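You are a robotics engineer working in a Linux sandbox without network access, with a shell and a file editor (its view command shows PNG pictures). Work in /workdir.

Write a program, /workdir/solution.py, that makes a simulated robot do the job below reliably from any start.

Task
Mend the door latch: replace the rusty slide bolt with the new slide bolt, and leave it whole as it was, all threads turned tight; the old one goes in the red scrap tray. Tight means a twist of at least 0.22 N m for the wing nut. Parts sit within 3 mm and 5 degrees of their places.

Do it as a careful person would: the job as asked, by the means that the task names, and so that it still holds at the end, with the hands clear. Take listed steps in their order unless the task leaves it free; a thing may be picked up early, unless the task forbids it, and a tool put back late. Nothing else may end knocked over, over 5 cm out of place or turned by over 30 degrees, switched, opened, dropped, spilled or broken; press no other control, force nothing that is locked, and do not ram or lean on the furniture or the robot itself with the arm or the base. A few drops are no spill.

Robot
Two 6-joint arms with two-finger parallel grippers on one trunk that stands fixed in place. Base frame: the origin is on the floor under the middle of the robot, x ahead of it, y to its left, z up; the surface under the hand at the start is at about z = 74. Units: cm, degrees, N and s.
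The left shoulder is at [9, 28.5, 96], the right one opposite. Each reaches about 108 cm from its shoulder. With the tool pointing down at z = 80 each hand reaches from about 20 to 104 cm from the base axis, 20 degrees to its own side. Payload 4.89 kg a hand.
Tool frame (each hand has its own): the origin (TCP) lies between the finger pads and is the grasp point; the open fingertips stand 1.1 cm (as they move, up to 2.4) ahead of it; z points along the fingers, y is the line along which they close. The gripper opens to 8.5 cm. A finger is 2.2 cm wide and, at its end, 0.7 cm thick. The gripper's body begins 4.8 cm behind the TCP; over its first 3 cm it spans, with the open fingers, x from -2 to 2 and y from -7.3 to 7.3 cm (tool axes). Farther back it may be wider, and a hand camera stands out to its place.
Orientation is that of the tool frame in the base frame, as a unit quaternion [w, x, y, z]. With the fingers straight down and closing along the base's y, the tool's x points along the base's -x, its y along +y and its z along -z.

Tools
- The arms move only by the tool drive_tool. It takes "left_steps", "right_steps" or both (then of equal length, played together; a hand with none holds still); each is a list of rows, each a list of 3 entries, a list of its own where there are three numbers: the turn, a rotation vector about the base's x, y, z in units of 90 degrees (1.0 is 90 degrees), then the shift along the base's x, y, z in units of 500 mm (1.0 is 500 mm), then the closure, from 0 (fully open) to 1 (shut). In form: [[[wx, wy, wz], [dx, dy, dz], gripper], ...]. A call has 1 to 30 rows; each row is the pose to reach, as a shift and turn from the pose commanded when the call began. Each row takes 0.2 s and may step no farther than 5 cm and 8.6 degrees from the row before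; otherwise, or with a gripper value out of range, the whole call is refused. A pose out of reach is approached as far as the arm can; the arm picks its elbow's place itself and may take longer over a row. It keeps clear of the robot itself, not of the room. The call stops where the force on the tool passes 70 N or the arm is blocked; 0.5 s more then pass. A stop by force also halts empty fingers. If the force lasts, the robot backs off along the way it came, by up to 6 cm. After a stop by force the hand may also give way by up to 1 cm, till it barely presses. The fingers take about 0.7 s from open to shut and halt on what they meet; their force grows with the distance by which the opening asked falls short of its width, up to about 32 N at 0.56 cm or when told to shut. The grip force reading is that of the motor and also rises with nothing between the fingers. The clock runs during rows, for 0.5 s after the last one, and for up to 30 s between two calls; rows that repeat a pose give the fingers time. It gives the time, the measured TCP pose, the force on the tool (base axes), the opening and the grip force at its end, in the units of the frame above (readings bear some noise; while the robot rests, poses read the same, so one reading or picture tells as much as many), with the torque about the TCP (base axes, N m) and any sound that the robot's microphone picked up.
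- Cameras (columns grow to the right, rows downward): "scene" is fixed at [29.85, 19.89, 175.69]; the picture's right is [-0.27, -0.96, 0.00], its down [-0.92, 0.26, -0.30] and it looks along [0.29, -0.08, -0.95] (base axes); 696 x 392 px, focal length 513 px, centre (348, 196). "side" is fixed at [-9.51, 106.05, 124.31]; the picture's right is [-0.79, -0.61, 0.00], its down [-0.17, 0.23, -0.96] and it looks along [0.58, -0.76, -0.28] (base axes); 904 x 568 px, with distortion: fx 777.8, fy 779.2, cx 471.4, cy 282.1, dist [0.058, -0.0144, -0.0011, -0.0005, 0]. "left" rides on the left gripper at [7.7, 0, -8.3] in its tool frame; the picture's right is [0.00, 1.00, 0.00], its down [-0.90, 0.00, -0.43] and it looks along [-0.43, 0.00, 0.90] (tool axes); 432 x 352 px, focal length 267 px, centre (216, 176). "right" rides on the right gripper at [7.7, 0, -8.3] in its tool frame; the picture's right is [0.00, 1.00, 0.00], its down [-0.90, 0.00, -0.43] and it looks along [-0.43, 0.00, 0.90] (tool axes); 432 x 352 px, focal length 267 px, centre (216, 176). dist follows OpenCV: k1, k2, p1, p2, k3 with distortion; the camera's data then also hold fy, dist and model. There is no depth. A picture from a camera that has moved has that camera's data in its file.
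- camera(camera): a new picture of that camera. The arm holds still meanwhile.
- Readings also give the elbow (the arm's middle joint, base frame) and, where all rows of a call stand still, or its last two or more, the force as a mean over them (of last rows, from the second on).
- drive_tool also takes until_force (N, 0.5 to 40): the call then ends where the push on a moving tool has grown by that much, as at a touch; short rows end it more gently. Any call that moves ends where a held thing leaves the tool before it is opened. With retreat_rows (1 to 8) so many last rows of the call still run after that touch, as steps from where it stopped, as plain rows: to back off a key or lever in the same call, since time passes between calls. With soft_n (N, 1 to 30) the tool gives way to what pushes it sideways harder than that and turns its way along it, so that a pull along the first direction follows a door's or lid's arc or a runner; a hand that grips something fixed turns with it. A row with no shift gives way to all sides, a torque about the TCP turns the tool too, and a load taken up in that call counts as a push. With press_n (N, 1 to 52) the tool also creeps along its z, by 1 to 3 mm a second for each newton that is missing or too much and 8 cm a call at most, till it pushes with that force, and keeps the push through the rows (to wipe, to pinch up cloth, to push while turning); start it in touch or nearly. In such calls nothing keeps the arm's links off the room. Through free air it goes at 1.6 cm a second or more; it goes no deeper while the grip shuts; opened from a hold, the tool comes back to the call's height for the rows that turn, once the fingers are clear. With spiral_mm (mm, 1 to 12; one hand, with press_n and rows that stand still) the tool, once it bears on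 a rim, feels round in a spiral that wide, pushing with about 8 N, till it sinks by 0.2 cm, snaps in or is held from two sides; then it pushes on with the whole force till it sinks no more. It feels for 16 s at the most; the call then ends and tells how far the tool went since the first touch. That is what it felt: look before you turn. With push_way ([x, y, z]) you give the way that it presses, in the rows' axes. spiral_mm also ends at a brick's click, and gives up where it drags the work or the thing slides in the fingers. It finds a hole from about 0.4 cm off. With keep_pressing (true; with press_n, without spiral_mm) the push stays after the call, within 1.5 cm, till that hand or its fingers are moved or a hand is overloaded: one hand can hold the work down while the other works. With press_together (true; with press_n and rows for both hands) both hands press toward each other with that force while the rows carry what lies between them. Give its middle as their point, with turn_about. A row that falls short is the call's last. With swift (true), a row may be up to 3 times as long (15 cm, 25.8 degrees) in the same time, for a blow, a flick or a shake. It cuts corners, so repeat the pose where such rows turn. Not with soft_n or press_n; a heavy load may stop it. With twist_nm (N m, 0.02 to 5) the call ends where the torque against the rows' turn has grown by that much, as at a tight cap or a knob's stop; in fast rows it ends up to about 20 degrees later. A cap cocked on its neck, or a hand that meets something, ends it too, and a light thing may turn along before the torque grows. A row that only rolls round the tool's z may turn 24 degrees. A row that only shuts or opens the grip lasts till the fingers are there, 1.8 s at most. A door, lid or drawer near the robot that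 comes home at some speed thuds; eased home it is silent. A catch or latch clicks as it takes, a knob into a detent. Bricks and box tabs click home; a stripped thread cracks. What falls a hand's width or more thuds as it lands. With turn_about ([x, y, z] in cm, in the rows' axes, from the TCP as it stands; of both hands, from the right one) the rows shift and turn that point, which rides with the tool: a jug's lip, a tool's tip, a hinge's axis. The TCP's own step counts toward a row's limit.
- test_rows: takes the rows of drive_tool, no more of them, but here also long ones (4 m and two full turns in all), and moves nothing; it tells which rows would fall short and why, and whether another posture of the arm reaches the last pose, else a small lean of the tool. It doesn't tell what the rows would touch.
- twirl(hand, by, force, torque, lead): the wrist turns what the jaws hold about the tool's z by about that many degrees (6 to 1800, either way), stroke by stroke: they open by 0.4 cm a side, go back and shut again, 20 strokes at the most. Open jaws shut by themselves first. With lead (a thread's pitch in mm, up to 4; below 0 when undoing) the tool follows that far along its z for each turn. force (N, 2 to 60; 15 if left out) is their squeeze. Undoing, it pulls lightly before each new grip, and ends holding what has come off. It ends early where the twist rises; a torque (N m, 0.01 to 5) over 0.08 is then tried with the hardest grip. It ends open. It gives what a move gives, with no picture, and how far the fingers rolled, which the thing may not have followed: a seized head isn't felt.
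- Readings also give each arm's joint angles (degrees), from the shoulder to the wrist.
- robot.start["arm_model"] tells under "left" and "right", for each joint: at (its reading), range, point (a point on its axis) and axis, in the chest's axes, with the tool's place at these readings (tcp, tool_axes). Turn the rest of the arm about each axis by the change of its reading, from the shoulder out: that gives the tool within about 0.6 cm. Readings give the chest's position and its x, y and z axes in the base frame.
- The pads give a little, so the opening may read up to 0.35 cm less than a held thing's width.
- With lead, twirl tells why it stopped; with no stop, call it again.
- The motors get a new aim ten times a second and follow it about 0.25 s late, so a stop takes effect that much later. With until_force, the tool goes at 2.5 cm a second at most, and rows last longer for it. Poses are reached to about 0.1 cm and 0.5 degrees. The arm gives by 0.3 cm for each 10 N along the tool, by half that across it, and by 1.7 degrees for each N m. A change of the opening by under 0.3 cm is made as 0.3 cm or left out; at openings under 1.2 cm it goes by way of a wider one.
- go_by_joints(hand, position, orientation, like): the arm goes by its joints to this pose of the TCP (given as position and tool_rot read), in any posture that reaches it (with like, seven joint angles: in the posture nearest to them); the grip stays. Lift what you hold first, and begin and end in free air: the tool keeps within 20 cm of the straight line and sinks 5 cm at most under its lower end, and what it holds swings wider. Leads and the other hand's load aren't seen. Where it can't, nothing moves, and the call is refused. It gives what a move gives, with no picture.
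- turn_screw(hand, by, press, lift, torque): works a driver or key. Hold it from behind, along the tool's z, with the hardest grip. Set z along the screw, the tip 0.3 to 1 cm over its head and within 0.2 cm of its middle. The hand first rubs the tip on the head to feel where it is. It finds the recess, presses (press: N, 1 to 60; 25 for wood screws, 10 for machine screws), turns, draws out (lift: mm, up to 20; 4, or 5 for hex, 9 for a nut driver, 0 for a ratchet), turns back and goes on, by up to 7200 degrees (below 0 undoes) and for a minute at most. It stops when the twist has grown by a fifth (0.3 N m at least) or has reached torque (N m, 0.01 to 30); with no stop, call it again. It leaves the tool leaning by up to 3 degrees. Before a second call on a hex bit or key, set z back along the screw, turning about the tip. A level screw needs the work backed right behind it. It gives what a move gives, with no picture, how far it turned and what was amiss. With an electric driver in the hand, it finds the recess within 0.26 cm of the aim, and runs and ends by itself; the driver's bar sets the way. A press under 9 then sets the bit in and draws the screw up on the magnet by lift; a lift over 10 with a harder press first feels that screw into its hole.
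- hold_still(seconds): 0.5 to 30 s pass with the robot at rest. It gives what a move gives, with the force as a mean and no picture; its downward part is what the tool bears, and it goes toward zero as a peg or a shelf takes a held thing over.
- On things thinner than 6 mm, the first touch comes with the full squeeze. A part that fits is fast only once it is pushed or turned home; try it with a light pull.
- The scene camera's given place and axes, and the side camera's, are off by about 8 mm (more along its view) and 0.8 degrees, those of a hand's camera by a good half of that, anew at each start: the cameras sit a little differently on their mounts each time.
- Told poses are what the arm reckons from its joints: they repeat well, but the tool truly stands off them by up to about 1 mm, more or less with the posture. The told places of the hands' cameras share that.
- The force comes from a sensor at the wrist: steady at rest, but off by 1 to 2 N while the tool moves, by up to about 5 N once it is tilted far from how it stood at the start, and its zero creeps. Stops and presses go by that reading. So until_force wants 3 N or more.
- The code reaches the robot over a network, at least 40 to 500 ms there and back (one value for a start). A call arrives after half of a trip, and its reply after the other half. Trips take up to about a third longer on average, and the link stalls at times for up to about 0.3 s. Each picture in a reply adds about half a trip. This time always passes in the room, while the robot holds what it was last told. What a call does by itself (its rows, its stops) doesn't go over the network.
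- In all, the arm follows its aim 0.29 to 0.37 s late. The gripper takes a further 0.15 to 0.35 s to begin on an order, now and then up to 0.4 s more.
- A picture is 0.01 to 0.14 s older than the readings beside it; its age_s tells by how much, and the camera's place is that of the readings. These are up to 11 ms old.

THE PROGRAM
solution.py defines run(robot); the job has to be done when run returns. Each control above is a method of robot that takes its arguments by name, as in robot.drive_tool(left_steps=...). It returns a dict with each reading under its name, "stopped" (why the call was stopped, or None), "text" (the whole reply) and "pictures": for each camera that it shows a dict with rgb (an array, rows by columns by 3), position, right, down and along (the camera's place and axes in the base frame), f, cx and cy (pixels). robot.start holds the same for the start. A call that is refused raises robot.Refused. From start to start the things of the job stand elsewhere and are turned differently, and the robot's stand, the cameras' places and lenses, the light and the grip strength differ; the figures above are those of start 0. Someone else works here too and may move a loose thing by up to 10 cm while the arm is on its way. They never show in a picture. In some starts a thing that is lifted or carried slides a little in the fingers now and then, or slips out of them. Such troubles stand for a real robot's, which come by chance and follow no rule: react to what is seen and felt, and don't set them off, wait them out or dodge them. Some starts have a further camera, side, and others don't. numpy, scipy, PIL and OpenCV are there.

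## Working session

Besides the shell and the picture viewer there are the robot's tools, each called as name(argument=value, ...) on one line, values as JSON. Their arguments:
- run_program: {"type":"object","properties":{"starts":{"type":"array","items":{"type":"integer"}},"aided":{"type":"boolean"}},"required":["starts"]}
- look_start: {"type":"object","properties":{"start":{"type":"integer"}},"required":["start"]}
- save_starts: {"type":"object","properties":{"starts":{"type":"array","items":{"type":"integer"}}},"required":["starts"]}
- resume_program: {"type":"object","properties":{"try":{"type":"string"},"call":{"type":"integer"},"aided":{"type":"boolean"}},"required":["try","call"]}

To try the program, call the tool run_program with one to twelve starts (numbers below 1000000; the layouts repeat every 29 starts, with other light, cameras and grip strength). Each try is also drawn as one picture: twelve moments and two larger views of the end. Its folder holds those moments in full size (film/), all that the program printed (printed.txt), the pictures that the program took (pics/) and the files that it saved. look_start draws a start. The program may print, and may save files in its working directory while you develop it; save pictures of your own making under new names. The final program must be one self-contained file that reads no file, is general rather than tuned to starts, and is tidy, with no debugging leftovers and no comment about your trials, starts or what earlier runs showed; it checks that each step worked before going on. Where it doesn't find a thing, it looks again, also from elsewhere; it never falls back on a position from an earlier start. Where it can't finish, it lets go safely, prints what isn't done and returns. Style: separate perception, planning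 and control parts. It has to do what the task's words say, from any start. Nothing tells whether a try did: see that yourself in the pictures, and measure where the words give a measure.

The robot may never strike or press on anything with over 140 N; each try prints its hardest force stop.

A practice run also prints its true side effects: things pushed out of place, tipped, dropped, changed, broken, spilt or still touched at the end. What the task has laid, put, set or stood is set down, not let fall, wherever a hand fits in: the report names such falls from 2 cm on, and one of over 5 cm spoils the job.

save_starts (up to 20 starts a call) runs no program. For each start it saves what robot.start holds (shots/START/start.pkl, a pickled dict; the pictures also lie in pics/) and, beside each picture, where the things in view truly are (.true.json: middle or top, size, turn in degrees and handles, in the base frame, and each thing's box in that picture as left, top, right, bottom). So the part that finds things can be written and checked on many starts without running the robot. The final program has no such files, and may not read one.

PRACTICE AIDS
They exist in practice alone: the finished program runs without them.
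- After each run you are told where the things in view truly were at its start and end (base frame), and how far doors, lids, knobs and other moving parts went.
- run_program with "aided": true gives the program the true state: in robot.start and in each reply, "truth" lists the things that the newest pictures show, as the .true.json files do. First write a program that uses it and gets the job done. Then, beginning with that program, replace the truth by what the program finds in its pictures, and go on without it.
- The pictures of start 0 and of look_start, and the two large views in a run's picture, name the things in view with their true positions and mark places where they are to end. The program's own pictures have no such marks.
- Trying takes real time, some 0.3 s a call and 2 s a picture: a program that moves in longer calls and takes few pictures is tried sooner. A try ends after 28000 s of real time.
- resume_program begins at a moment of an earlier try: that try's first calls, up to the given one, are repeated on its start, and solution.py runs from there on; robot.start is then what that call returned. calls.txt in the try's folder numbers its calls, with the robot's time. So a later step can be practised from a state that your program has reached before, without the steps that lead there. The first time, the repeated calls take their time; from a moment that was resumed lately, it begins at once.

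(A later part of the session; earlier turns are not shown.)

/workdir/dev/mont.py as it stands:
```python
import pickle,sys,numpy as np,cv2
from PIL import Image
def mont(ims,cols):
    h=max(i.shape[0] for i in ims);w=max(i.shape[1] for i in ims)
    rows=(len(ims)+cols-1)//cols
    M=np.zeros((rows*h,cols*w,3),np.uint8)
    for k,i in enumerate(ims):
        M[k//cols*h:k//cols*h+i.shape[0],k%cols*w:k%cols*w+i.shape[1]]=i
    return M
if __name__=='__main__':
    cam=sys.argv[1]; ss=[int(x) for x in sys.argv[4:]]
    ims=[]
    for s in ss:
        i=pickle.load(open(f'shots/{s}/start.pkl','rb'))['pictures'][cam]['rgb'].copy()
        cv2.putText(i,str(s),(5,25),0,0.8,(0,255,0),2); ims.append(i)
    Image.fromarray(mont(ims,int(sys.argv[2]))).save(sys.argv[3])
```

```bash
cd /workdir; for s in 0 5 11; do echo "=== $s"; grep -v -E '^(undo|do[0-9]|tight|cal|high)' runs/010_start$s/printed.txt | cut -c1-260; done
```

```text
=== 0
spots [array([55.5, 10. ]), array([55.5,  1. ])] [41.5 10. ]
[([65.1, 10.0, 78.8], 90.0, 0, [77.8, 79.9]), ([73.9, 10.0, 78.8], -90.0, 0, [77.7, 79.8])]
[([65.1, 10.0, 79.2], 90.0, 0, [78.1, 80.3]), ([73.9, 10.0, 78.8], -90.0, 0, [77.7, 79.8])]
[([65.1, 10.0, 79.7], 91.0, 0, [78.6, 80.8]), ([73.9, 10.0, 78.8], -90.0, 0, [77.7, 79.8])] [([69.5, 10.8, 78.6], -90.0, 0, [76.6, 80.6])]
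[([55.5, 9.9, 76.9], 91.0, 0, [75.8, 77.9]), ([73.9, 10.0, 78.8], -90.0, 0, [77.7, 79.8])]
nutdown t 149.0 p [55.52  9.94 76.72] e [0. 0. 0.] rot [89.84 -0.24  0.08] F [0.1, 0.3, 0.6] M [-0.04, 0.02, 0.01] w 1.68 gf 31.7 stopped in row 7 (left hand): the force on the tool changed by as much 
[([55.6, 9.9, 75.1], 91.0, 0, [74.0, 76.2]), ([73.9, 10.0, 78.8], -90.0, 0, [77.7, 79.8])]
[([55.6, 9.9, 75.1], 91.0, 0, [74.0, 76.2]), ([73.9, 10.0, 78.8], 90.0, 0, [77.8, 79.9])]
[([55.6, 9.9, 75.1], 91.0, 0, [74.0, 76.2]), ([73.9, 10.0, 79.2], 93.0, 0, [78.1, 80.3])]
[([55.6, 9.9, 75.1], 91.0, 0, [74.0, 76.2]), ([73.9, 10.0, 79.7], 95.0, 0, [78.6, 80.8])] [([69.5, 10.8, 78.6], -90.0, 0, [76.6, 80.6])]
[([55.6, 9.9, 75.1], 91.0, 0, [74.0, 76.2]), ([55.5, 1.1, 76.8], 95.0, 0, [75.7, 77.9])]
nutdown t 257.4 p [55.49  1.03 76.71] e [0. 0. 0.] rot [90.16 -0.08  0.08] F [0.5, 0.0, 0.9] M [-0.04, 0.05, -0.01] w 1.68 gf 32.0 stopped in row 7 (left hand): the force on the tool changed by as much 
[([55.6, 9.9, 75.1], 91.0, 0, [74.0, 76.2]), ([55.5, 1.0, 75.1], 95.0, 0, [74.0, 76.2])]
covergrip t 269.5 p [69.45  6.31 80.28] e [-0.05  0.01 -0.02] rot [-0.11  0.23 -0.  ] F [0.7, -1.7, 1.0] M [0.24, 0.07, -0.05] w 3.2 gf 31.8  
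coverup t 273.0 p [69.51  6.27 84.76] e [ 0.01 -0.03 -0.04] rot [-0.    0.23 -0.11] F [0.7, 0.0, -4.1] M [-0.13, 0.08, 0.0] w 3.2 gf 32.0  
[([69.6, 10.1, 83.2], -90.0, 0, [81.9, 84.6])] [([69.5, 10.8, 78.6], -90.0, 0, [76.6, 80.6])]
[([41.6, 10.1, 83.2], -90.0, 0, [81.8, 84.6])]
coverdown t 280.8 p [41.43  6.32 76.9 ] e [0. 0. 0.] rot [0.   0.23 0.  ] F [0.7, 0.2, -3.2] M [-0.15, 0.09, -0.03] w 3.2 gf 32.1 stopped in row 6 (left hand): the force on the tool changed by as much 
[([41.5, 10.3, 75.3], -90.0, 0, [74.0, 76.7])]
[([69.5, 10.8, 78.6], -90.0, 0, [76.6, 80.6])]
oldgrip t 300.7 p [69.54 12.   81.02] e [0.04 0.   0.02] rot [-90.    -0.16  -0.16] F [-0.6, -0.5, 0.4] M [0.06, -0.01, -0.06] w 0.41 gf 29.3  
oldup t 303.6 p [69.5  12.   84.96] e [ 0.    0.   -0.04] rot [-90.    -0.16  -0.16] F [0.1, -0.2, -4.6] M [0.01, 0.01, -0.03] w 0.41 gf 29.2  
[([69.5, 10.7, 82.6], -90.0, 0, [80.6, 84.6])]
[([70.6, -17.5, 82.6], 0.0, 0, [80.6, 84.6])]
olddown t 310.8 p [ 69.32 -17.53  78.81] e [0. 0. 0.] rot [-0.11 -0.11 -0.11] F [-0.1, 0.0, -3.7] M [-0.02, -0.08, 0.0] w 0.41 gf 28.4 stopped in row 6 (right hand): the force on the tool changed by as muc 
[([70.6, -17.5, 76.4], 0.0, 0, [74.4, 78.4])]
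{'name': 'new slide bolt', 'centre': [57.8, 30.5, 76.0], 'size': [19.5, 3.2, 4.0], 'yaw': -159.0, 'tilt': 0, 'foot_top_z': [74.0, 78.0]} {'name': 'new slide bolt', 'centre': [57.8, 30.5, 76.0], 'size': [19.5, 3.2, 4.0], 'yaw': -159.0, 'tilt': 0, 'foot_top_z': 
newgrip t 344.8 p [58.89 30.97 78.36] e [-0.03  0.04 -0.04] rot [20.73  0.13 -0.09] F [1.0, -0.5, 0.8] M [0.12, -0.15, -0.02] w 0.41 gf 29.0  
newup t 347.6 p [58.93 30.96 84.99] e [ 0.01  0.03 -0.01] rot [20.87  0.15 -0.2 ] F [0.5, -0.4, -3.9] M [0.05, 0.05, -0.01] w 0.41 gf 29.2  
[([57.8, 30.5, 82.6], -159.0, 0, [80.6, 84.7])]
[([69.5, 10.7, 82.6], -90.0, 0, [80.6, 84.7])]
[([69.5, 10.7, 80.2], -90.0, 0, [78.1, 82.2])]
newdown t 354.4 p [69.53 11.99 81.74] e [0. 0. 0.] rot [89.59  0.16 -0.16] F [0.2, -0.1, -2.0] M [-0.03, 0.02, 0.0] w 0.41 gf 28.9 stopped in row 7 (left hand): the force on the tool changed by as much 
[([69.6, 10.8, 79.4], -90.0, 0, [77.4, 81.5])]
[([69.3, 10.8, 79.0], -91.0, 16, [76.6, 81.3])]
{'name': 'latch cover', 'centre': [41.5, 10.3, 75.3], 'size': [12.0, 12.0, 2.7], 'yaw': -90.0, 'tilt': 0, 'foot_top_z': [74.0, 76.7]}
covergrip t 369.0 p [41.49  6.6  76.89] e [-0.01 -0.   -0.01] rot [0.   0.34 0.23] F [1.1, -0.2, 0.6] M [-0.19, 0.13, -0.04] w 3.2 gf 31.8  
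[([69.5, 10.1, 83.3], -90.0, 0, [81.9, 84.7])]
covermid t 377.4 p [69.51  6.34 83.79] e [0. 0. 0.] rot [0.   0.34 0.11] F [0.9, 0.2, -3.0] M [-0.13, 0.13, 0.01] w 3.2 gf 31.8 stopped in row 6 (left hand): the force on the tool changed by as much 
[([69.5, 10.1, 82.3], -90.0, 0, [80.9, 83.7])]
coverdown t 378.9 p [69.54  6.35 83.82] e [0. 0. 0.] rot [0.   0.34 0.  ] F [0.7, -0.4, -3.4] M [-0.07, 0.07, 0.01] w 3.2 gf 31.8 stopped in row 2 (left hand): the force on the tool changed by as much 
[([69.5, 10.1, 82.3], -90.0, 0, [80.9, 83.7])]
[([70.7, 8.3, 80.7], -91.0, 23, [76.3, 85.1])] [([69.5, 10.8, 78.6], -90.0, 0, [76.6, 80.6])]
{'name': 'wing nut', 'centre': [55.6, 9.9, 75.1], 'size': [4.2, 1.7, 2.2], 'yaw': 91.0, 'tilt': 0, 'foot_top_z': [74.0, 76.2]}
nutgrip t 391.7 p [55.56  9.9  76.72] e [-0.04  0.    0.02] rot [91.3   0.32  0.17] F [0.7, -0.2, 0.5] M [0.0, 0.07, 0.01] w 1.68 gf 32.2  
[([65.1, 10.0, 81.1], 90.0, 1, [80.0, 82.2]), ([55.5, 1.0, 75.1], 95.0, 0, [74.0, 76.2])]
nuttouch t 397.9 p [65.05  9.93 82.52] e [0. 0. 0.] rot [90.32  0.41 -0.08] F [0.5, -0.6, 2.0] M [-0.06, 0.09, 0.02] w 1.68 gf 31.9 stopped in row 4 (left hand): the force on the tool changed by as much 
[([65.1, 10.0, 80.9], 90.0, 1, [79.8, 82.0]), ([55.5, 1.0, 75.1], 95.0, 0, [74.0, 76.2])]
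start t 401.7 p [65.02  9.93 82.76] e [-0.03  0.    0.04] rot [-90.16   0.08  -0.24] F [0.3, -1.6, 1.9] M [0.03, 0.13, 0.01] w 1.68 gf 31.7  
still t 487.8 p [65.04  9.92 81.93] e [-0.01 -0.01 -0.07] rot [-17.49   0.23  -0.03] F [0.8, 0.8, 0.8] M [-0.15, 0.09, 0.01] w 0.0 gf 25.8  
still t 489.0 p [65.04  9.92 81.93] e [-0.01 -0.01 -0.07] rot [-17.49   0.23  -0.03] F [0.7, 0.4, 0.7] M [-0.09, 0.07, 0.01] w 0.0 gf 25.5  
[([62.2, 9.9, 77.6], -97.0, 90, [76.2, 79.1]), ([55.5, 1.0, 75.1], 95.0, 0, [74.0, 76.2])] [([69.4, 11.6, 78.6], -90.0, 0, [76.6, 80.6])]
{'name': 'wing nut', 'centre': [55.5, 1.0, 75.1], 'size': [4.2, 1.7, 2.2], 'yaw': 95.0, 'tilt': 0, 'foot_top_z': [74.0, 76.2]}
nutgrip t 500.1 p [55.45  0.99 76.69] e [-0.05 -0.01 -0.01] rot [94.78 -0.08  0.08] F [0.2, 0.5, 0.3] M [-0.1, 0.0, 0.02] w 1.68 gf 31.9  
[([62.2, 9.9, 77.6], -97.0, 90, [76.2, 79.1]), ([73.9, 10.0, 81.0], 90.0, 1, [79.9, 82.1])]
nuttouch t 507.0 p [73.87  9.97 82.28] e [0. 0. 0.] rot [90.08  0.24  0.08] F [0.9, 0.2, 1.6] M [-0.07, 0.12, 0.03] w 1.68 gf 31.7 stopped in row 4 (left hand): the force on the tool changed by as much 
[([62.2, 9.9, 77.6], -97.0, 90, [76.2, 79.1]), ([73.9, 10.0, 80.7], 90.0, 1, [79.6, 81.8])]
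start t 510.8 p [73.87 10.   82.47] e [ 0.    0.03 -0.01] rot [-90.     0.08  -0.24] F [0.8, 0.6, 0.3] M [-0.13, 0.11, 0.01] w 1.68 gf 31.6  
still t 576.9 p [73.86  9.97 81.92] e [-0.01  0.   -0.03] rot [-17.49   0.23  -0.03] F [0.9, 0.2, 0.6] M [-0.06, 0.1, 0.0] w 0.0 gf 26.1  
still t 578.1 p [73.86  9.97 81.92] e [-0.01  0.   -0.03] rot [-17.49   0.23  -0.03] F [0.9, 0.1, 0.5] M [-0.05, 0.1, 0.0] w 0.0 gf 26.0  
[([62.2, 9.9, 77.6], -97.0, 90, [76.2, 79.1]), ([73.1, 5.8, 79.1], -7.0, 75, [77.4, 80.9])] [([69.4, 11.4, 78.6], -90.0, 0, [76.6, 80.6])]
real 1020.862457036972
=== 5
spots [array([ 60.5, -22. ]), array([60.5,  2. ])] [ 47.5 -16. ]
[([70.1, -10.0, 78.8], 89.0, 0, [77.8, 79.9]), ([78.9, -10.0, 78.8], -90.0, 0, [77.7, 79.8])]
[([70.1, -10.0, 79.2], 89.0, 0, [78.1, 80.3]), ([78.9, -10.0, 78.8], -90.0, 0, [77.7, 79.8])]
[([70.1, -10.0, 79.7], 89.0, 0, [78.6, 80.8]), ([78.9, -10.0, 78.8], -90.0, 0, [77.7, 79.8])] [([74.5, -9.2, 78.6], -90.0, 0, [76.6, 80.6])]
[([60.5, -22.0, 76.8], 89.0, 0, [75.7, 77.9]), ([78.9, -10.0, 78.8], -90.0, 0, [77.7, 79.8])]
nutdown t 156.6 p [ 60.48 -21.95  76.7 ] e [0. 0. 0.] rot [90.08 -0.08 -0.08] F [-0.2, 0.7, 0.2] M [-0.09, -0.04, 0.02] w 1.68 gf 26.2 stopped in row 7 (right hand): the force on the tool changed by as muc 
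[([60.5, -22.0, 75.1], 89.0, 0, [74.0, 76.2]), ([78.9, -10.0, 78.8], -90.0, 0, [77.7, 79.8])]
[([60.5, -22.0, 75.1], 89.0, 0, [74.0, 76.2]), ([78.9, -10.0, 78.8], 90.0, 0, [77.8, 79.9])]
[([60.5, -22.0, 75.1], 89.0, 0, [74.0, 76.2]), ([78.9, -10.0, 79.2], 90.0, 0, [78.1, 80.3])]
[([60.5, -22.0, 75.1], 89.0, 0, [74.0, 76.2]), ([78.9, -10.0, 79.7], 92.0, 1, [78.6, 80.8])] [([74.5, -9.2, 78.6], -90.0, 0, [76.6, 80.6])]
[([60.5, -22.0, 75.1], 89.0, 0, [74.0, 76.2]), ([60.5, 1.9, 76.6], 92.0, 2, [75.5, 77.7])]
nutdown t 269.5 p [60.49  2.01 76.92] e [0. 0. 0.] rot [90.    0.   -0.16] F [0.3, 0.3, 1.1] M [-0.05, 0.04, 0.02] w 1.68 gf 26.8 stopped in row 5 (right hand): the force on the tool changed by as muc 
[([60.5, -22.0, 75.1], 89.0, 0, [74.0, 76.2]), ([60.5, 1.9, 75.1], 92.0, 0, [74.0, 76.2])]
covergrip t 283.4 p [ 74.5  -13.74  80.3 ] e [ 0.   -0.04  0.  ] rot [-0.11 -0.23  0.  ] F [0.6, 0.9, -0.2] M [-0.18, -0.02, 0.03] w 3.19 gf 26.9  
coverup t 287.2 p [ 74.47 -13.76  84.79] e [-0.03 -0.06 -0.01] rot [-0.11 -0.23 -0.23] F [-0.3, 0.9, -4.9] M [-0.27, -0.06, -0.01] w 3.19 gf 27.0  
[([74.5, -10.0, 83.2], -90.0, 0, [81.9, 84.6])] [([74.5, -9.2, 78.6], -90.0, 0, [76.6, 80.6])]
[([47.5, -16.0, 83.3], -90.0, 0, [81.9, 84.7])]
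coverdown t 295.9 p [ 47.5  -19.78  76.88] e [0. 0. 0.] rot [-0.11  0.11 -0.  ] F [-0.3, 0.5, -2.8] M [-0.19, -0.05, 0.03] w 3.19 gf 26.8 stopped in row 8 (right hand): the force on the tool changed by as muc 
[([47.5, -15.6, 75.3], -90.0, 0, [74.0, 76.7])]
[([74.5, -9.2, 78.6], -90.0, 0, [76.6, 80.6])]
oldgrip t 311.4 p [74.53 -7.96 80.97] e [ 0.03  0.04 -0.03] rot [-89.84  -0.08   0.08] F [-0.7, -0.2, -0.1] M [0.01, -0.06, 0.02] w 0.39 gf 24.1  
oldup t 314.6 p [74.44 -7.98 84.99] e [-0.06  0.02 -0.01] rot [-89.84  -0.08   0.08] F [-0.3, 0.5, -4.8] M [-0.1, -0.05, -0.01] w 0.39 gf 23.7  
[([74.5, -9.3, 82.6], -90.0, 0, [80.6, 84.6])]
[([75.6, -37.6, 82.6], 0.0, 0, [80.6, 84.6])]
olddown t 322.5 p [ 74.32 -37.51  78.78] e [0. 0. 0.] rot [-0.23 -0.11 -0.11] F [0.1, 0.5, -3.9] M [-0.07, -0.06, 0.0] w 0.39 gf 24.0 stopped in row 7 (right hand): the force on the tool changed by as muc 
[([75.6, -37.5, 76.4], 0.0, 0, [74.4, 78.4])]
{'name': 'new slide bolt', 'centre': [57.1, -6.9, 76.0], 'size': [19.5, 3.2, 4.0], 'yaw': -45.0, 'tilt': 0, 'foot_top_z': [74.0, 78.0]} {'name': 'new slide bolt', 'centre': [57.1, -6.9, 76.0], 'size': [19.5, 3.2, 4.0], 'yaw': -45.0, 'tilt': 0, 'foot_top_z': [7
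newgrip t 360.6 p [56.27 -6.09 78.39] e [ 0.02 -0.04 -0.01] rot [-44.92  -0.04  -0.11] F [0.1, 0.1, 1.1] M [0.1, 0.13, -0.04] w 0.39 gf 23.9  
newup t 363.7 p [56.23 -6.05 84.97] e [-0.02  0.   -0.03] rot [-44.92  -0.04  -0.11] F [0.3, -0.4, -4.2] M [0.05, 0.03, 0.0] w 0.39 gf 24.2  
[([57.1, -6.9, 82.6], -45.0, 0, [80.6, 84.6])]
[([74.5, -9.2, 82.5], -90.0, 0, [80.5, 84.6])]
[([74.5, -9.2, 80.1], -90.0, 0, [78.0, 82.1])]
newdown t 372.5 p [74.54 -8.05 81.02] e [0. 0. 0.] rot [-90.16   0.     0.  ] F [0.6, -0.4, -2.4] M [0.09, 0.03, 0.03] w 0.39 gf 24.0 stopped in row 14 (left hand): the force on the tool changed by as muc 
[([74.5, -9.2, 78.6], -90.0, 0, [76.6, 80.6])]
[([74.5, -9.2, 78.6], -90.0, 0, [76.6, 80.6])]
{'name': 'latch cover', 'centre': [47.5, -15.6, 75.3], 'size': [12.0, 12.0, 2.7], 'yaw': -90.0, 'tilt': 0, 'foot_top_z': [74.0, 76.7]}
covergrip t 394.3 p [ 47.55 -19.24  76.92] e [0.05 0.06 0.02] rot [ 0.34  0.   -0.11] F [-0.4, 0.4, -0.5] M [-0.1, -0.14, 0.04] w 3.19 gf 26.8  
[([74.5, -9.9, 83.2], -90.0, 0, [81.9, 84.6])]
covermid t 404.3 p [ 74.55 -13.68  82.31] e [0.05 0.02 0.01] rot [0.34 0.   0.  ] F [-0.6, 0.1, -4.5] M [-0.13, -0.12, 0.02] w 3.19 gf 26.8  
[([74.5, -9.9, 80.7], -90.0, 0, [79.3, 82.1])]
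coverdown t 408.8 p [ 74.54 -13.67  80.34] e [0. 0. 0.] rot [0.34 0.   0.  ] F [-0.5, 0.8, -2.1] M [-0.2, -0.15, 0.04] w 3.19 gf 27.1 stopped in row 16 (right hand): the force on the tool changed by as mu 
[([74.5, -9.9, 78.8], -90.0, 0, [77.4, 80.1])]
[([74.6, -8.1, 80.0], -90.0, 13, [77.3, 82.7])] [([74.5, -9.1, 78.6], -90.0, 0, [76.6, 80.6])]
{'name': 'wing nut', 'centre': [60.5, -22.0, 75.1], 'size': [4.2, 1.7, 2.2], 'yaw': 89.0, 'tilt': 0, 'foot_top_z': [74.0, 76.2]}
nutgrip t 424.2 p [ 60.52 -21.94  76.7 ] e [0.02 0.06 0.  ] rot [88.87 -0.08 -0.08] F [-0.7, 0.2, -0.1] M [-0.05, -0.12, 0.01] w 1.68 gf 26.9  
[([70.1, -10.0, 81.0], 90.0, 0, [79.9, 82.1]), ([60.5, 1.9, 75.1], 92.0, 0, [74.0, 76.2])]
nuttouch t 432.3 p [70.09 -9.95 81.99] e [0. 0. 0.] rot [89.68  0.24  0.08] F [-0.9, 0.4, 0.4] M [-0.06, -0.13, 0.02] w 1.68 gf 27.0 stopped in row 7 (right hand): the force on the tool changed by as muc 
[([70.1, -10.0, 80.4], 90.0, 0, [79.3, 81.5]), ([60.5, 1.9, 75.1], 92.0, 0, [74.0, 76.2])]
start t 436.4 p [70.1  -9.95 82.21] e [0.01 0.   0.02] rot [-89.51   0.08  -0.24] F [-0.1, -0.2, 0.1] M [0.03, -0.02, -0.01] w 1.68 gf 26.6  
still t 477.6 p [70.15 -9.94 81.93] e [0.06 0.01 0.03] rot [-22.6   -0.16  -0.2 ] F [-0.8, 0.5, -0.2] M [-0.05, -0.12, 0.01] w 0.0 gf 15.5  
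still t 478.9 p [70.15 -9.94 81.92] e [0.06 0.01 0.02] rot [-22.6   -0.16  -0.2 ] F [-0.6, 0.4, 0.1] M [-0.05, -0.1, 0.0] w 0.0 gf 15.3  
[([73.5, -3.9, 79.3], 73.0, 11, [77.8, 80.8]), ([60.5, 1.9, 75.1], 92.0, 0, [74.0, 76.2])] [([74.6, -6.4, 78.7], -90.0, 2, [76.3, 81.1])]
{'name': 'wing nut', 'centre': [60.5, 1.9, 75.1], 'size': [4.2, 1.7, 2.2], 'yaw': 92.0, 'tilt': 0, 'foot_top_z': [74.0, 76.2]}
nutgrip t 491.6 p [60.52  1.93 76.67] e [ 0.02  0.03 -0.03] rot [91.78  0.08 -0.08] F [-0.4, 0.0, 0.1] M [0.0, -0.06, 0.02] w 1.68 gf 26.9  
[([73.5, -3.9, 79.4], 73.0, 10, [78.0, 80.8]), ([79.0, -10.0, 81.0], 90.0, 0, [79.9, 82.1])]
nuttouch t 499.9 p [78.94 -9.97 82.2 ] e [0. 0. 0.] rot [90.16 -0.08 -0.24] F [-0.5, 0.5, 1.3] M [-0.06, -0.09, 0.01] w 1.68 gf 26.5 stopped in row 6 (right hand): the force on the tool changed by as muc 
[([73.5, -3.9, 79.4], 73.0, 10, [78.0, 80.8]), ([79.0, -10.0, 80.6], 90.0, 0, [79.5, 81.7])]
start t 504.0 p [78.96 -9.99 82.37] e [ 0.02 -0.02 -0.03] rot [-90.32  -0.41  -0.08] F [-0.7, 0.1, 0.1] M [-0.01, -0.1, -0.01] w 1.68 gf 26.7  
still t 623.6 p [ 78.98 -10.02  81.46] e [ 0.04 -0.05  0.  ] rot [33.97 -0.19 -0.18] F [-0.5, 0.5, 0.2] M [-0.07, -0.08, 0.0] w 0.0 gf 14.5  
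still t 624.9 p [ 78.98 -10.02  81.46] e [ 0.04 -0.05  0.  ] rot [33.97 -0.19 -0.18] F [-0.9, 0.6, 0.2] M [-0.09, -0.13, 0.0] w 0.0 gf 15.3  
[([64.5, -4.4, 75.1], 107.0, 0, [74.0, 76.2]), ([52.1, -11.0, 74.8], -92.0, 90, [73.4, 76.3])] [([71.5, -8.8, 78.1], -89.0, 96, [76.3, 79.8])]
real 1264.8929471969604
=== 11
spots [array([65.5, 10. ]), array([65.5,  1. ])] [51.5 10. ]
[([75.1, 10.0, 78.8], 90.0, 0, [77.8, 79.9]), ([83.9, 10.0, 78.8], -90.0, 0, [77.7, 79.8])]
[([75.1, 10.0, 79.2], 92.0, 0, [78.1, 80.3]), ([83.9, 10.0, 78.8], -90.0, 0, [77.7, 79.8])]
[([75.1, 10.0, 79.7], 92.0, 0, [78.6, 80.8]), ([83.9, 10.0, 78.8], -90.0, 0, [77.7, 79.8])] [([79.5, 10.8, 78.6], -90.0, 0, [76.6, 80.6])]
[([65.5, 10.1, 76.8], 92.0, 0, [75.7, 77.9]), ([83.9, 10.0, 78.8], -90.0, 0, [77.7, 79.8])]
nutdown t 148.4 p [65.47 10.01 76.7 ] e [0. 0. 0.] rot [89.84  0.    0.16] F [0.6, 0.7, 0.1] M [-0.11, 0.06, 0.03] w 1.66 gf 29.7 stopped in row 6 (left hand): the force on the tool changed by as much 
[([65.5, 10.1, 75.1], 92.0, 0, [74.0, 76.2]), ([83.9, 10.0, 78.8], -90.0, 0, [77.7, 79.8])]
[([65.5, 10.1, 75.1], 92.0, 0, [74.0, 76.2]), ([83.9, 10.0, 78.8], 90.0, 0, [77.8, 79.9])]
[([65.5, 10.1, 75.1], 92.0, 0, [74.0, 76.2]), ([83.9, 10.0, 79.2], 90.0, 0, [78.1, 80.3])]
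[([65.5, 10.1, 75.1], 92.0, 0, [74.0, 76.2]), ([83.9, 10.0, 79.7], 90.0, 0, [78.6, 80.8])] [([79.5, 10.8, 78.6], -90.0, 0, [76.6, 80.6])]
[([65.5, 10.1, 75.1], 92.0, 0, [74.0, 76.2]), ([65.5, 1.0, 76.9], 90.0, 0, [75.8, 77.9])]
nutdown t 258.1 p [65.51  0.99 76.71] e [0. 0. 0.] rot [89.84 -0.16  0.  ] F [1.0, 0.5, 0.0] M [-0.08, 0.1, 0.05] w 1.66 gf 29.7 stopped in row 7 (left hand): the force on the tool changed by as much 
[([65.5, 10.1, 75.1], 92.0, 0, [74.0, 76.2]), ([65.5, 1.0, 75.1], 90.0, 0, [74.0, 76.2])]
covergrip t 270.8 p [79.51  6.29 80.32] e [ 0.01 -0.01  0.02] rot [0.11 0.23 0.  ] F [0.2, -2.1, 0.5] M [-0.16, 0.09, 0.04] w 3.2 gf 29.3  
coverup t 274.4 p [79.51  6.29 84.75] e [ 0.01 -0.01 -0.05] rot [ 0.11  0.23 -0.11] F [0.1, 0.5, -4.3] M [-0.18, -0.04, 0.01] w 3.2 gf 29.4  
[([79.5, 10.1, 83.2], -90.0, 0, [81.8, 84.5])] [([79.5, 10.8, 78.6], -90.0, 0, [76.6, 80.6])]
[([51.5, 10.1, 83.2], -90.0, 0, [81.8, 84.5])]
coverdown t 282.5 p [51.56  6.34 76.92] e [0. 0. 0.] rot [ 0.11  0.23 -0.11] F [-0.4, 0.8, -1.9] M [0.02, 0.06, 0.09] w 3.2 gf 29.2 stopped in row 7 (left hand): the force on the tool changed by as much 
[([51.5, 10.4, 75.3], -90.0, 0, [74.0, 76.7])]
[([79.5, 10.8, 78.6], -90.0, 0, [76.6, 80.6])]
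oldgrip t 303.2 p [79.28 11.08 81.13] e [-0.22 -0.92  0.13] rot [-90.    -0.24   1.22] F [9.4, 0.4, 0.4] M [0.04, -0.4, 0.04] w 0.38 gf 26.8  
oldup t 306.2 p [78.91 11.13 85.07] e [-0.59 -0.87  0.07] rot [-90.    -0.32   0.32] F [0.3, 0.6, -3.7] M [-0.11, 0.02, -0.01] w 0.38 gf 27.1  
[([79.0, 10.7, 82.6], -90.0, 1, [80.5, 84.6])]
[([79.1, -18.4, 82.5], 0.0, 0, [80.5, 84.6])]
olddown t 313.4 p [ 78.72 -18.38  78.91] e [0. 0. 0.] rot [-0.34  0.    0.23] F [-0.1, 0.0, -2.5] M [0.03, -0.19, 0.01] w 0.38 gf 26.6 stopped in row 6 (right hand): the force on the tool changed by as muc 
[([79.1, -18.4, 76.4], 0.0, 0, [74.4, 78.4])]
{'name': 'new slide bolt', 'centre': [67.6, 31.0, 76.0], 'size': [19.5, 3.2, 4.0], 'yaw': 39.0, 'tilt': 0, 'foot_top_z': [74.0, 78.0]} {'name': 'new slide bolt', 'centre': [67.6, 31.0, 76.0], 'size': [19.5, 3.2, 4.0], 'yaw': 39.0, 'tilt': 0, 'foot_top_z': [74.
newgrip t 351.0 p [66.61 30.19 78.38] e [-0.06 -0.05 -0.02] rot [39.15  0.03  0.25] F [0.0, -0.2, 1.0] M [-0.04, 0.12, 0.06] w 0.38 gf 26.6  
newup t 353.9 p [66.57 30.21 84.98] e [-0.1  -0.03 -0.02] rot [39.15  0.03  0.25] F [0.4, 0.6, -3.7] M [-0.07, 0.02, 0.0] w 0.38 gf 27.5  
[([67.5, 31.0, 82.6], 39.0, 0, [80.6, 84.6])]
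[([79.5, 10.8, 82.6], -90.0, 0, [80.6, 84.7])]
[([79.5, 10.8, 80.1], -90.0, 0, [78.1, 82.2])]
newdown t 363.6 p [79.5  12.04 80.99] e [0. 0. 0.] rot [-89.68   0.08   0.08] F [0.3, 0.4, -1.6] M [-0.13, 0.06, 0.01] w 0.38 gf 26.8 stopped in row 13 (left hand): the force on the tool changed by as muc 
[([79.5, 10.8, 78.6], -90.0, 0, [76.6, 80.6])]
[([79.5, 10.8, 78.6], -90.0, 0, [76.6, 80.6])]
{'name': 'latch cover', 'centre': [51.5, 10.4, 75.3], 'size': [12.0, 12.0, 2.7], 'yaw': -90.0, 'tilt': 0, 'foot_top_z': [74.0, 76.7]}
covergrip t 378.5 p [51.44  6.65 76.94] e [-0.06 -0.05  0.04] rot [-0.23  0.34  0.34] F [-0.8, 1.0, 0.8] M [-0.2, 0.15, -0.01] w 3.2 gf 29.8  
[([79.5, 10.1, 83.2], -90.0, 0, [81.8, 84.6])]
covermid t 387.8 p [79.47  6.29 82.3 ] e [-0.03 -0.01  0.  ] rot [-0.23  0.    0.11] F [0.5, 0.5, -4.3] M [-0.21, 0.03, 0.04] w 3.2 gf 29.6  
[([79.5, 10.1, 80.7], -90.0, 0, [79.3, 82.1])]
coverdown t 392.1 p [79.48  6.25 80.31] e [0. 0. 0.] rot [-0.23  0.    0.23] F [-0.4, 0.2, -2.7] M [-0.12, -0.17, 0.06] w 3.2 gf 30.0 stopped in row 16 (left hand): the force on the tool changed by as muc 
[([79.6, 10.1, 78.8], -90.0, 0, [77.4, 80.1])]
[([79.5, 12.0, 80.0], -88.0, 13, [77.3, 82.7])] [([79.5, 11.1, 78.6], -90.0, 0, [76.6, 80.6])]
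{'name': 'wing nut', 'centre': [65.5, 10.1, 75.1], 'size': [4.2, 1.7, 2.2], 'yaw': 92.0, 'tilt': 0, 'foot_top_z': [74.0, 76.2]}
nutgrip t 405.4 p [65.41 10.09 76.7 ] e [-0.09 -0.01  0.  ] rot [92.11  0.24  0.25] F [0.7, 0.4, -0.1] M [-0.07, 0.05, 0.02] w 1.66 gf 30.7  
[([75.1, 10.0, 81.0], 90.0, 0, [79.9, 82.1]), ([65.5, 1.0, 75.1], 90.0, 0, [74.0, 76.2])]
nuttouch t 412.4 p [75.08  9.96 82.  ] e [0. 0. 0.] rot [90.    0.   -0.16] F [0.3, 0.9, 1.2] M [-0.12, 0.01, 0.01] w 1.66 gf 30.3 stopped in row 7 (left hand): the force on the tool changed by as much 
[([75.1, 9.9, 80.4], 90.0, 0, [79.3, 81.5]), ([65.5, 1.0, 75.1], 90.0, 0, [74.0, 76.2])]
start t 416.2 p [75.03 10.01 82.18] e [-0.05  0.05 -0.02] rot [-90.16   0.16  -0.  ] F [0.5, 1.3, 0.7] M [-0.1, 0.06, 0.02] w 1.66 gf 30.2  
still t 467.9 p [75.04  9.96 81.85] e [-0.04  0.    0.01] rot [-23.07   0.11  -0.02] F [0.7, 1.7, -0.5] M [-0.24, 0.06, 0.03] w 0.0 gf 24.2  
still t 469.1 p [75.04  9.96 81.85] e [-0.04  0.    0.01] rot [-23.07   0.11  -0.02] F [0.8, 1.4, 0.0] M [-0.2, 0.07, 0.04] w 0.0 gf 24.2  
[([76.5, 15.8, 79.4], -11.0, 10, [78.1, 80.7]), ([65.5, 1.0, 75.1], 90.0, 0, [74.0, 76.2])] [([79.6, 14.0, 78.7], -90.0, 2, [76.3, 81.1])]
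{'name': 'wing nut', 'centre': [65.5, 1.0, 75.1], 'size': [4.2, 1.7, 2.2], 'yaw': 90.0, 'tilt': 0, 'foot_top_z': [74.0, 76.2]}
nutgrip t 480.8 p [65.52  1.05 76.7 ] e [0.02 0.05 0.  ] rot [89.84 -0.16  0.  ] F [0.8, 0.8, 0.4] M [-0.11, 0.08, 0.06] w 1.66 gf 30.8  
[([76.5, 15.8, 79.4], -11.0, 10, [78.1, 80.7]), ([83.9, 10.0, 81.0], 90.0, 1, [79.9, 82.1])]
nuttouch t 488.2 p [83.9  10.09 82.15] e [0. 0. 0.] rot [89.84 -0.16  0.  ] F [0.4, 1.0, 0.8] M [-0.11, 0.03, 0.04] w 1.66 gf 29.9 stopped in row 5 (left hand): the force on the tool changed by as much 
[([76.5, 15.8, 79.4], -11.0, 10, [78.1, 80.7]), ([83.9, 10.0, 80.6], 90.0, 1, [79.5, 81.6])]
start t 492.0 p [83.89 10.03 82.35] e [-0.01 -0.06 -0.  ] rot [-89.68  -0.     0.16] F [1.2, 1.0, 0.5] M [-0.14, 0.16, 0.03] w 1.66 gf 30.2  
still t 564.4 p [83.95 10.09 81.86] e [0.05 0.   0.07] rot [-17.14   0.08  -0.24] F [0.7, 1.0, 0.6] M [-0.08, 0.07, 0.04] w 0.0 gf 22.2  
still t 565.6 p [83.95 10.09 81.86] e [0.05 0.   0.07] rot [-17.14   0.08  -0.24] F [0.9, 1.0, 0.6] M [-0.09, 0.09, 0.05] w 0.0 gf 22.4  
[([76.4, 13.8, 79.6], -23.0, 13, [78.2, 81.0]), ([83.6, 1.6, 77.1], -27.0, 90, [75.7, 78.6])] [([79.4, 12.0, 78.6], -90.0, 0, [76.6, 80.6])]
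real 1089.3367822170258
```

```bash
cd /workdir; cat dev/pk.py; python dev/pk.py v/a.png 3 1.5 runs/010_start0/{26_nonuts_l,31_nocover_r,32_nocover_r,37_empty_l,38_empty_l,39_empty_l}.pkl
```

```text
import pickle,sys,numpy as np,cv2
from PIL import Image
sys.path.insert(0,'dev')
from mont import mont
# usage: pk.py out cols scale files...
ims=[]
for f in sys.argv[4:]:
    if f.endswith('.pkl'):
        d=pickle.load(open(f,'rb')); i=(list(d['pictures'].values())[0] if 'pictures' in d else d)['rgb']
    else: i=np.array(Image.open(f).convert('RGB'))
    sc=float(sys.argv[3]); i=cv2.resize(i,None,fx=sc,fy=sc,interpolation=cv2.INTER_CUBIC)
    cv2.putText(i,f.split('/')[-1][:-4],(5,20),0,0.6,(0,255,0),2); ims.append(i)
Image.fromarray(mont(ims,int(sys.argv[2]))).save(sys.argv[1])
```

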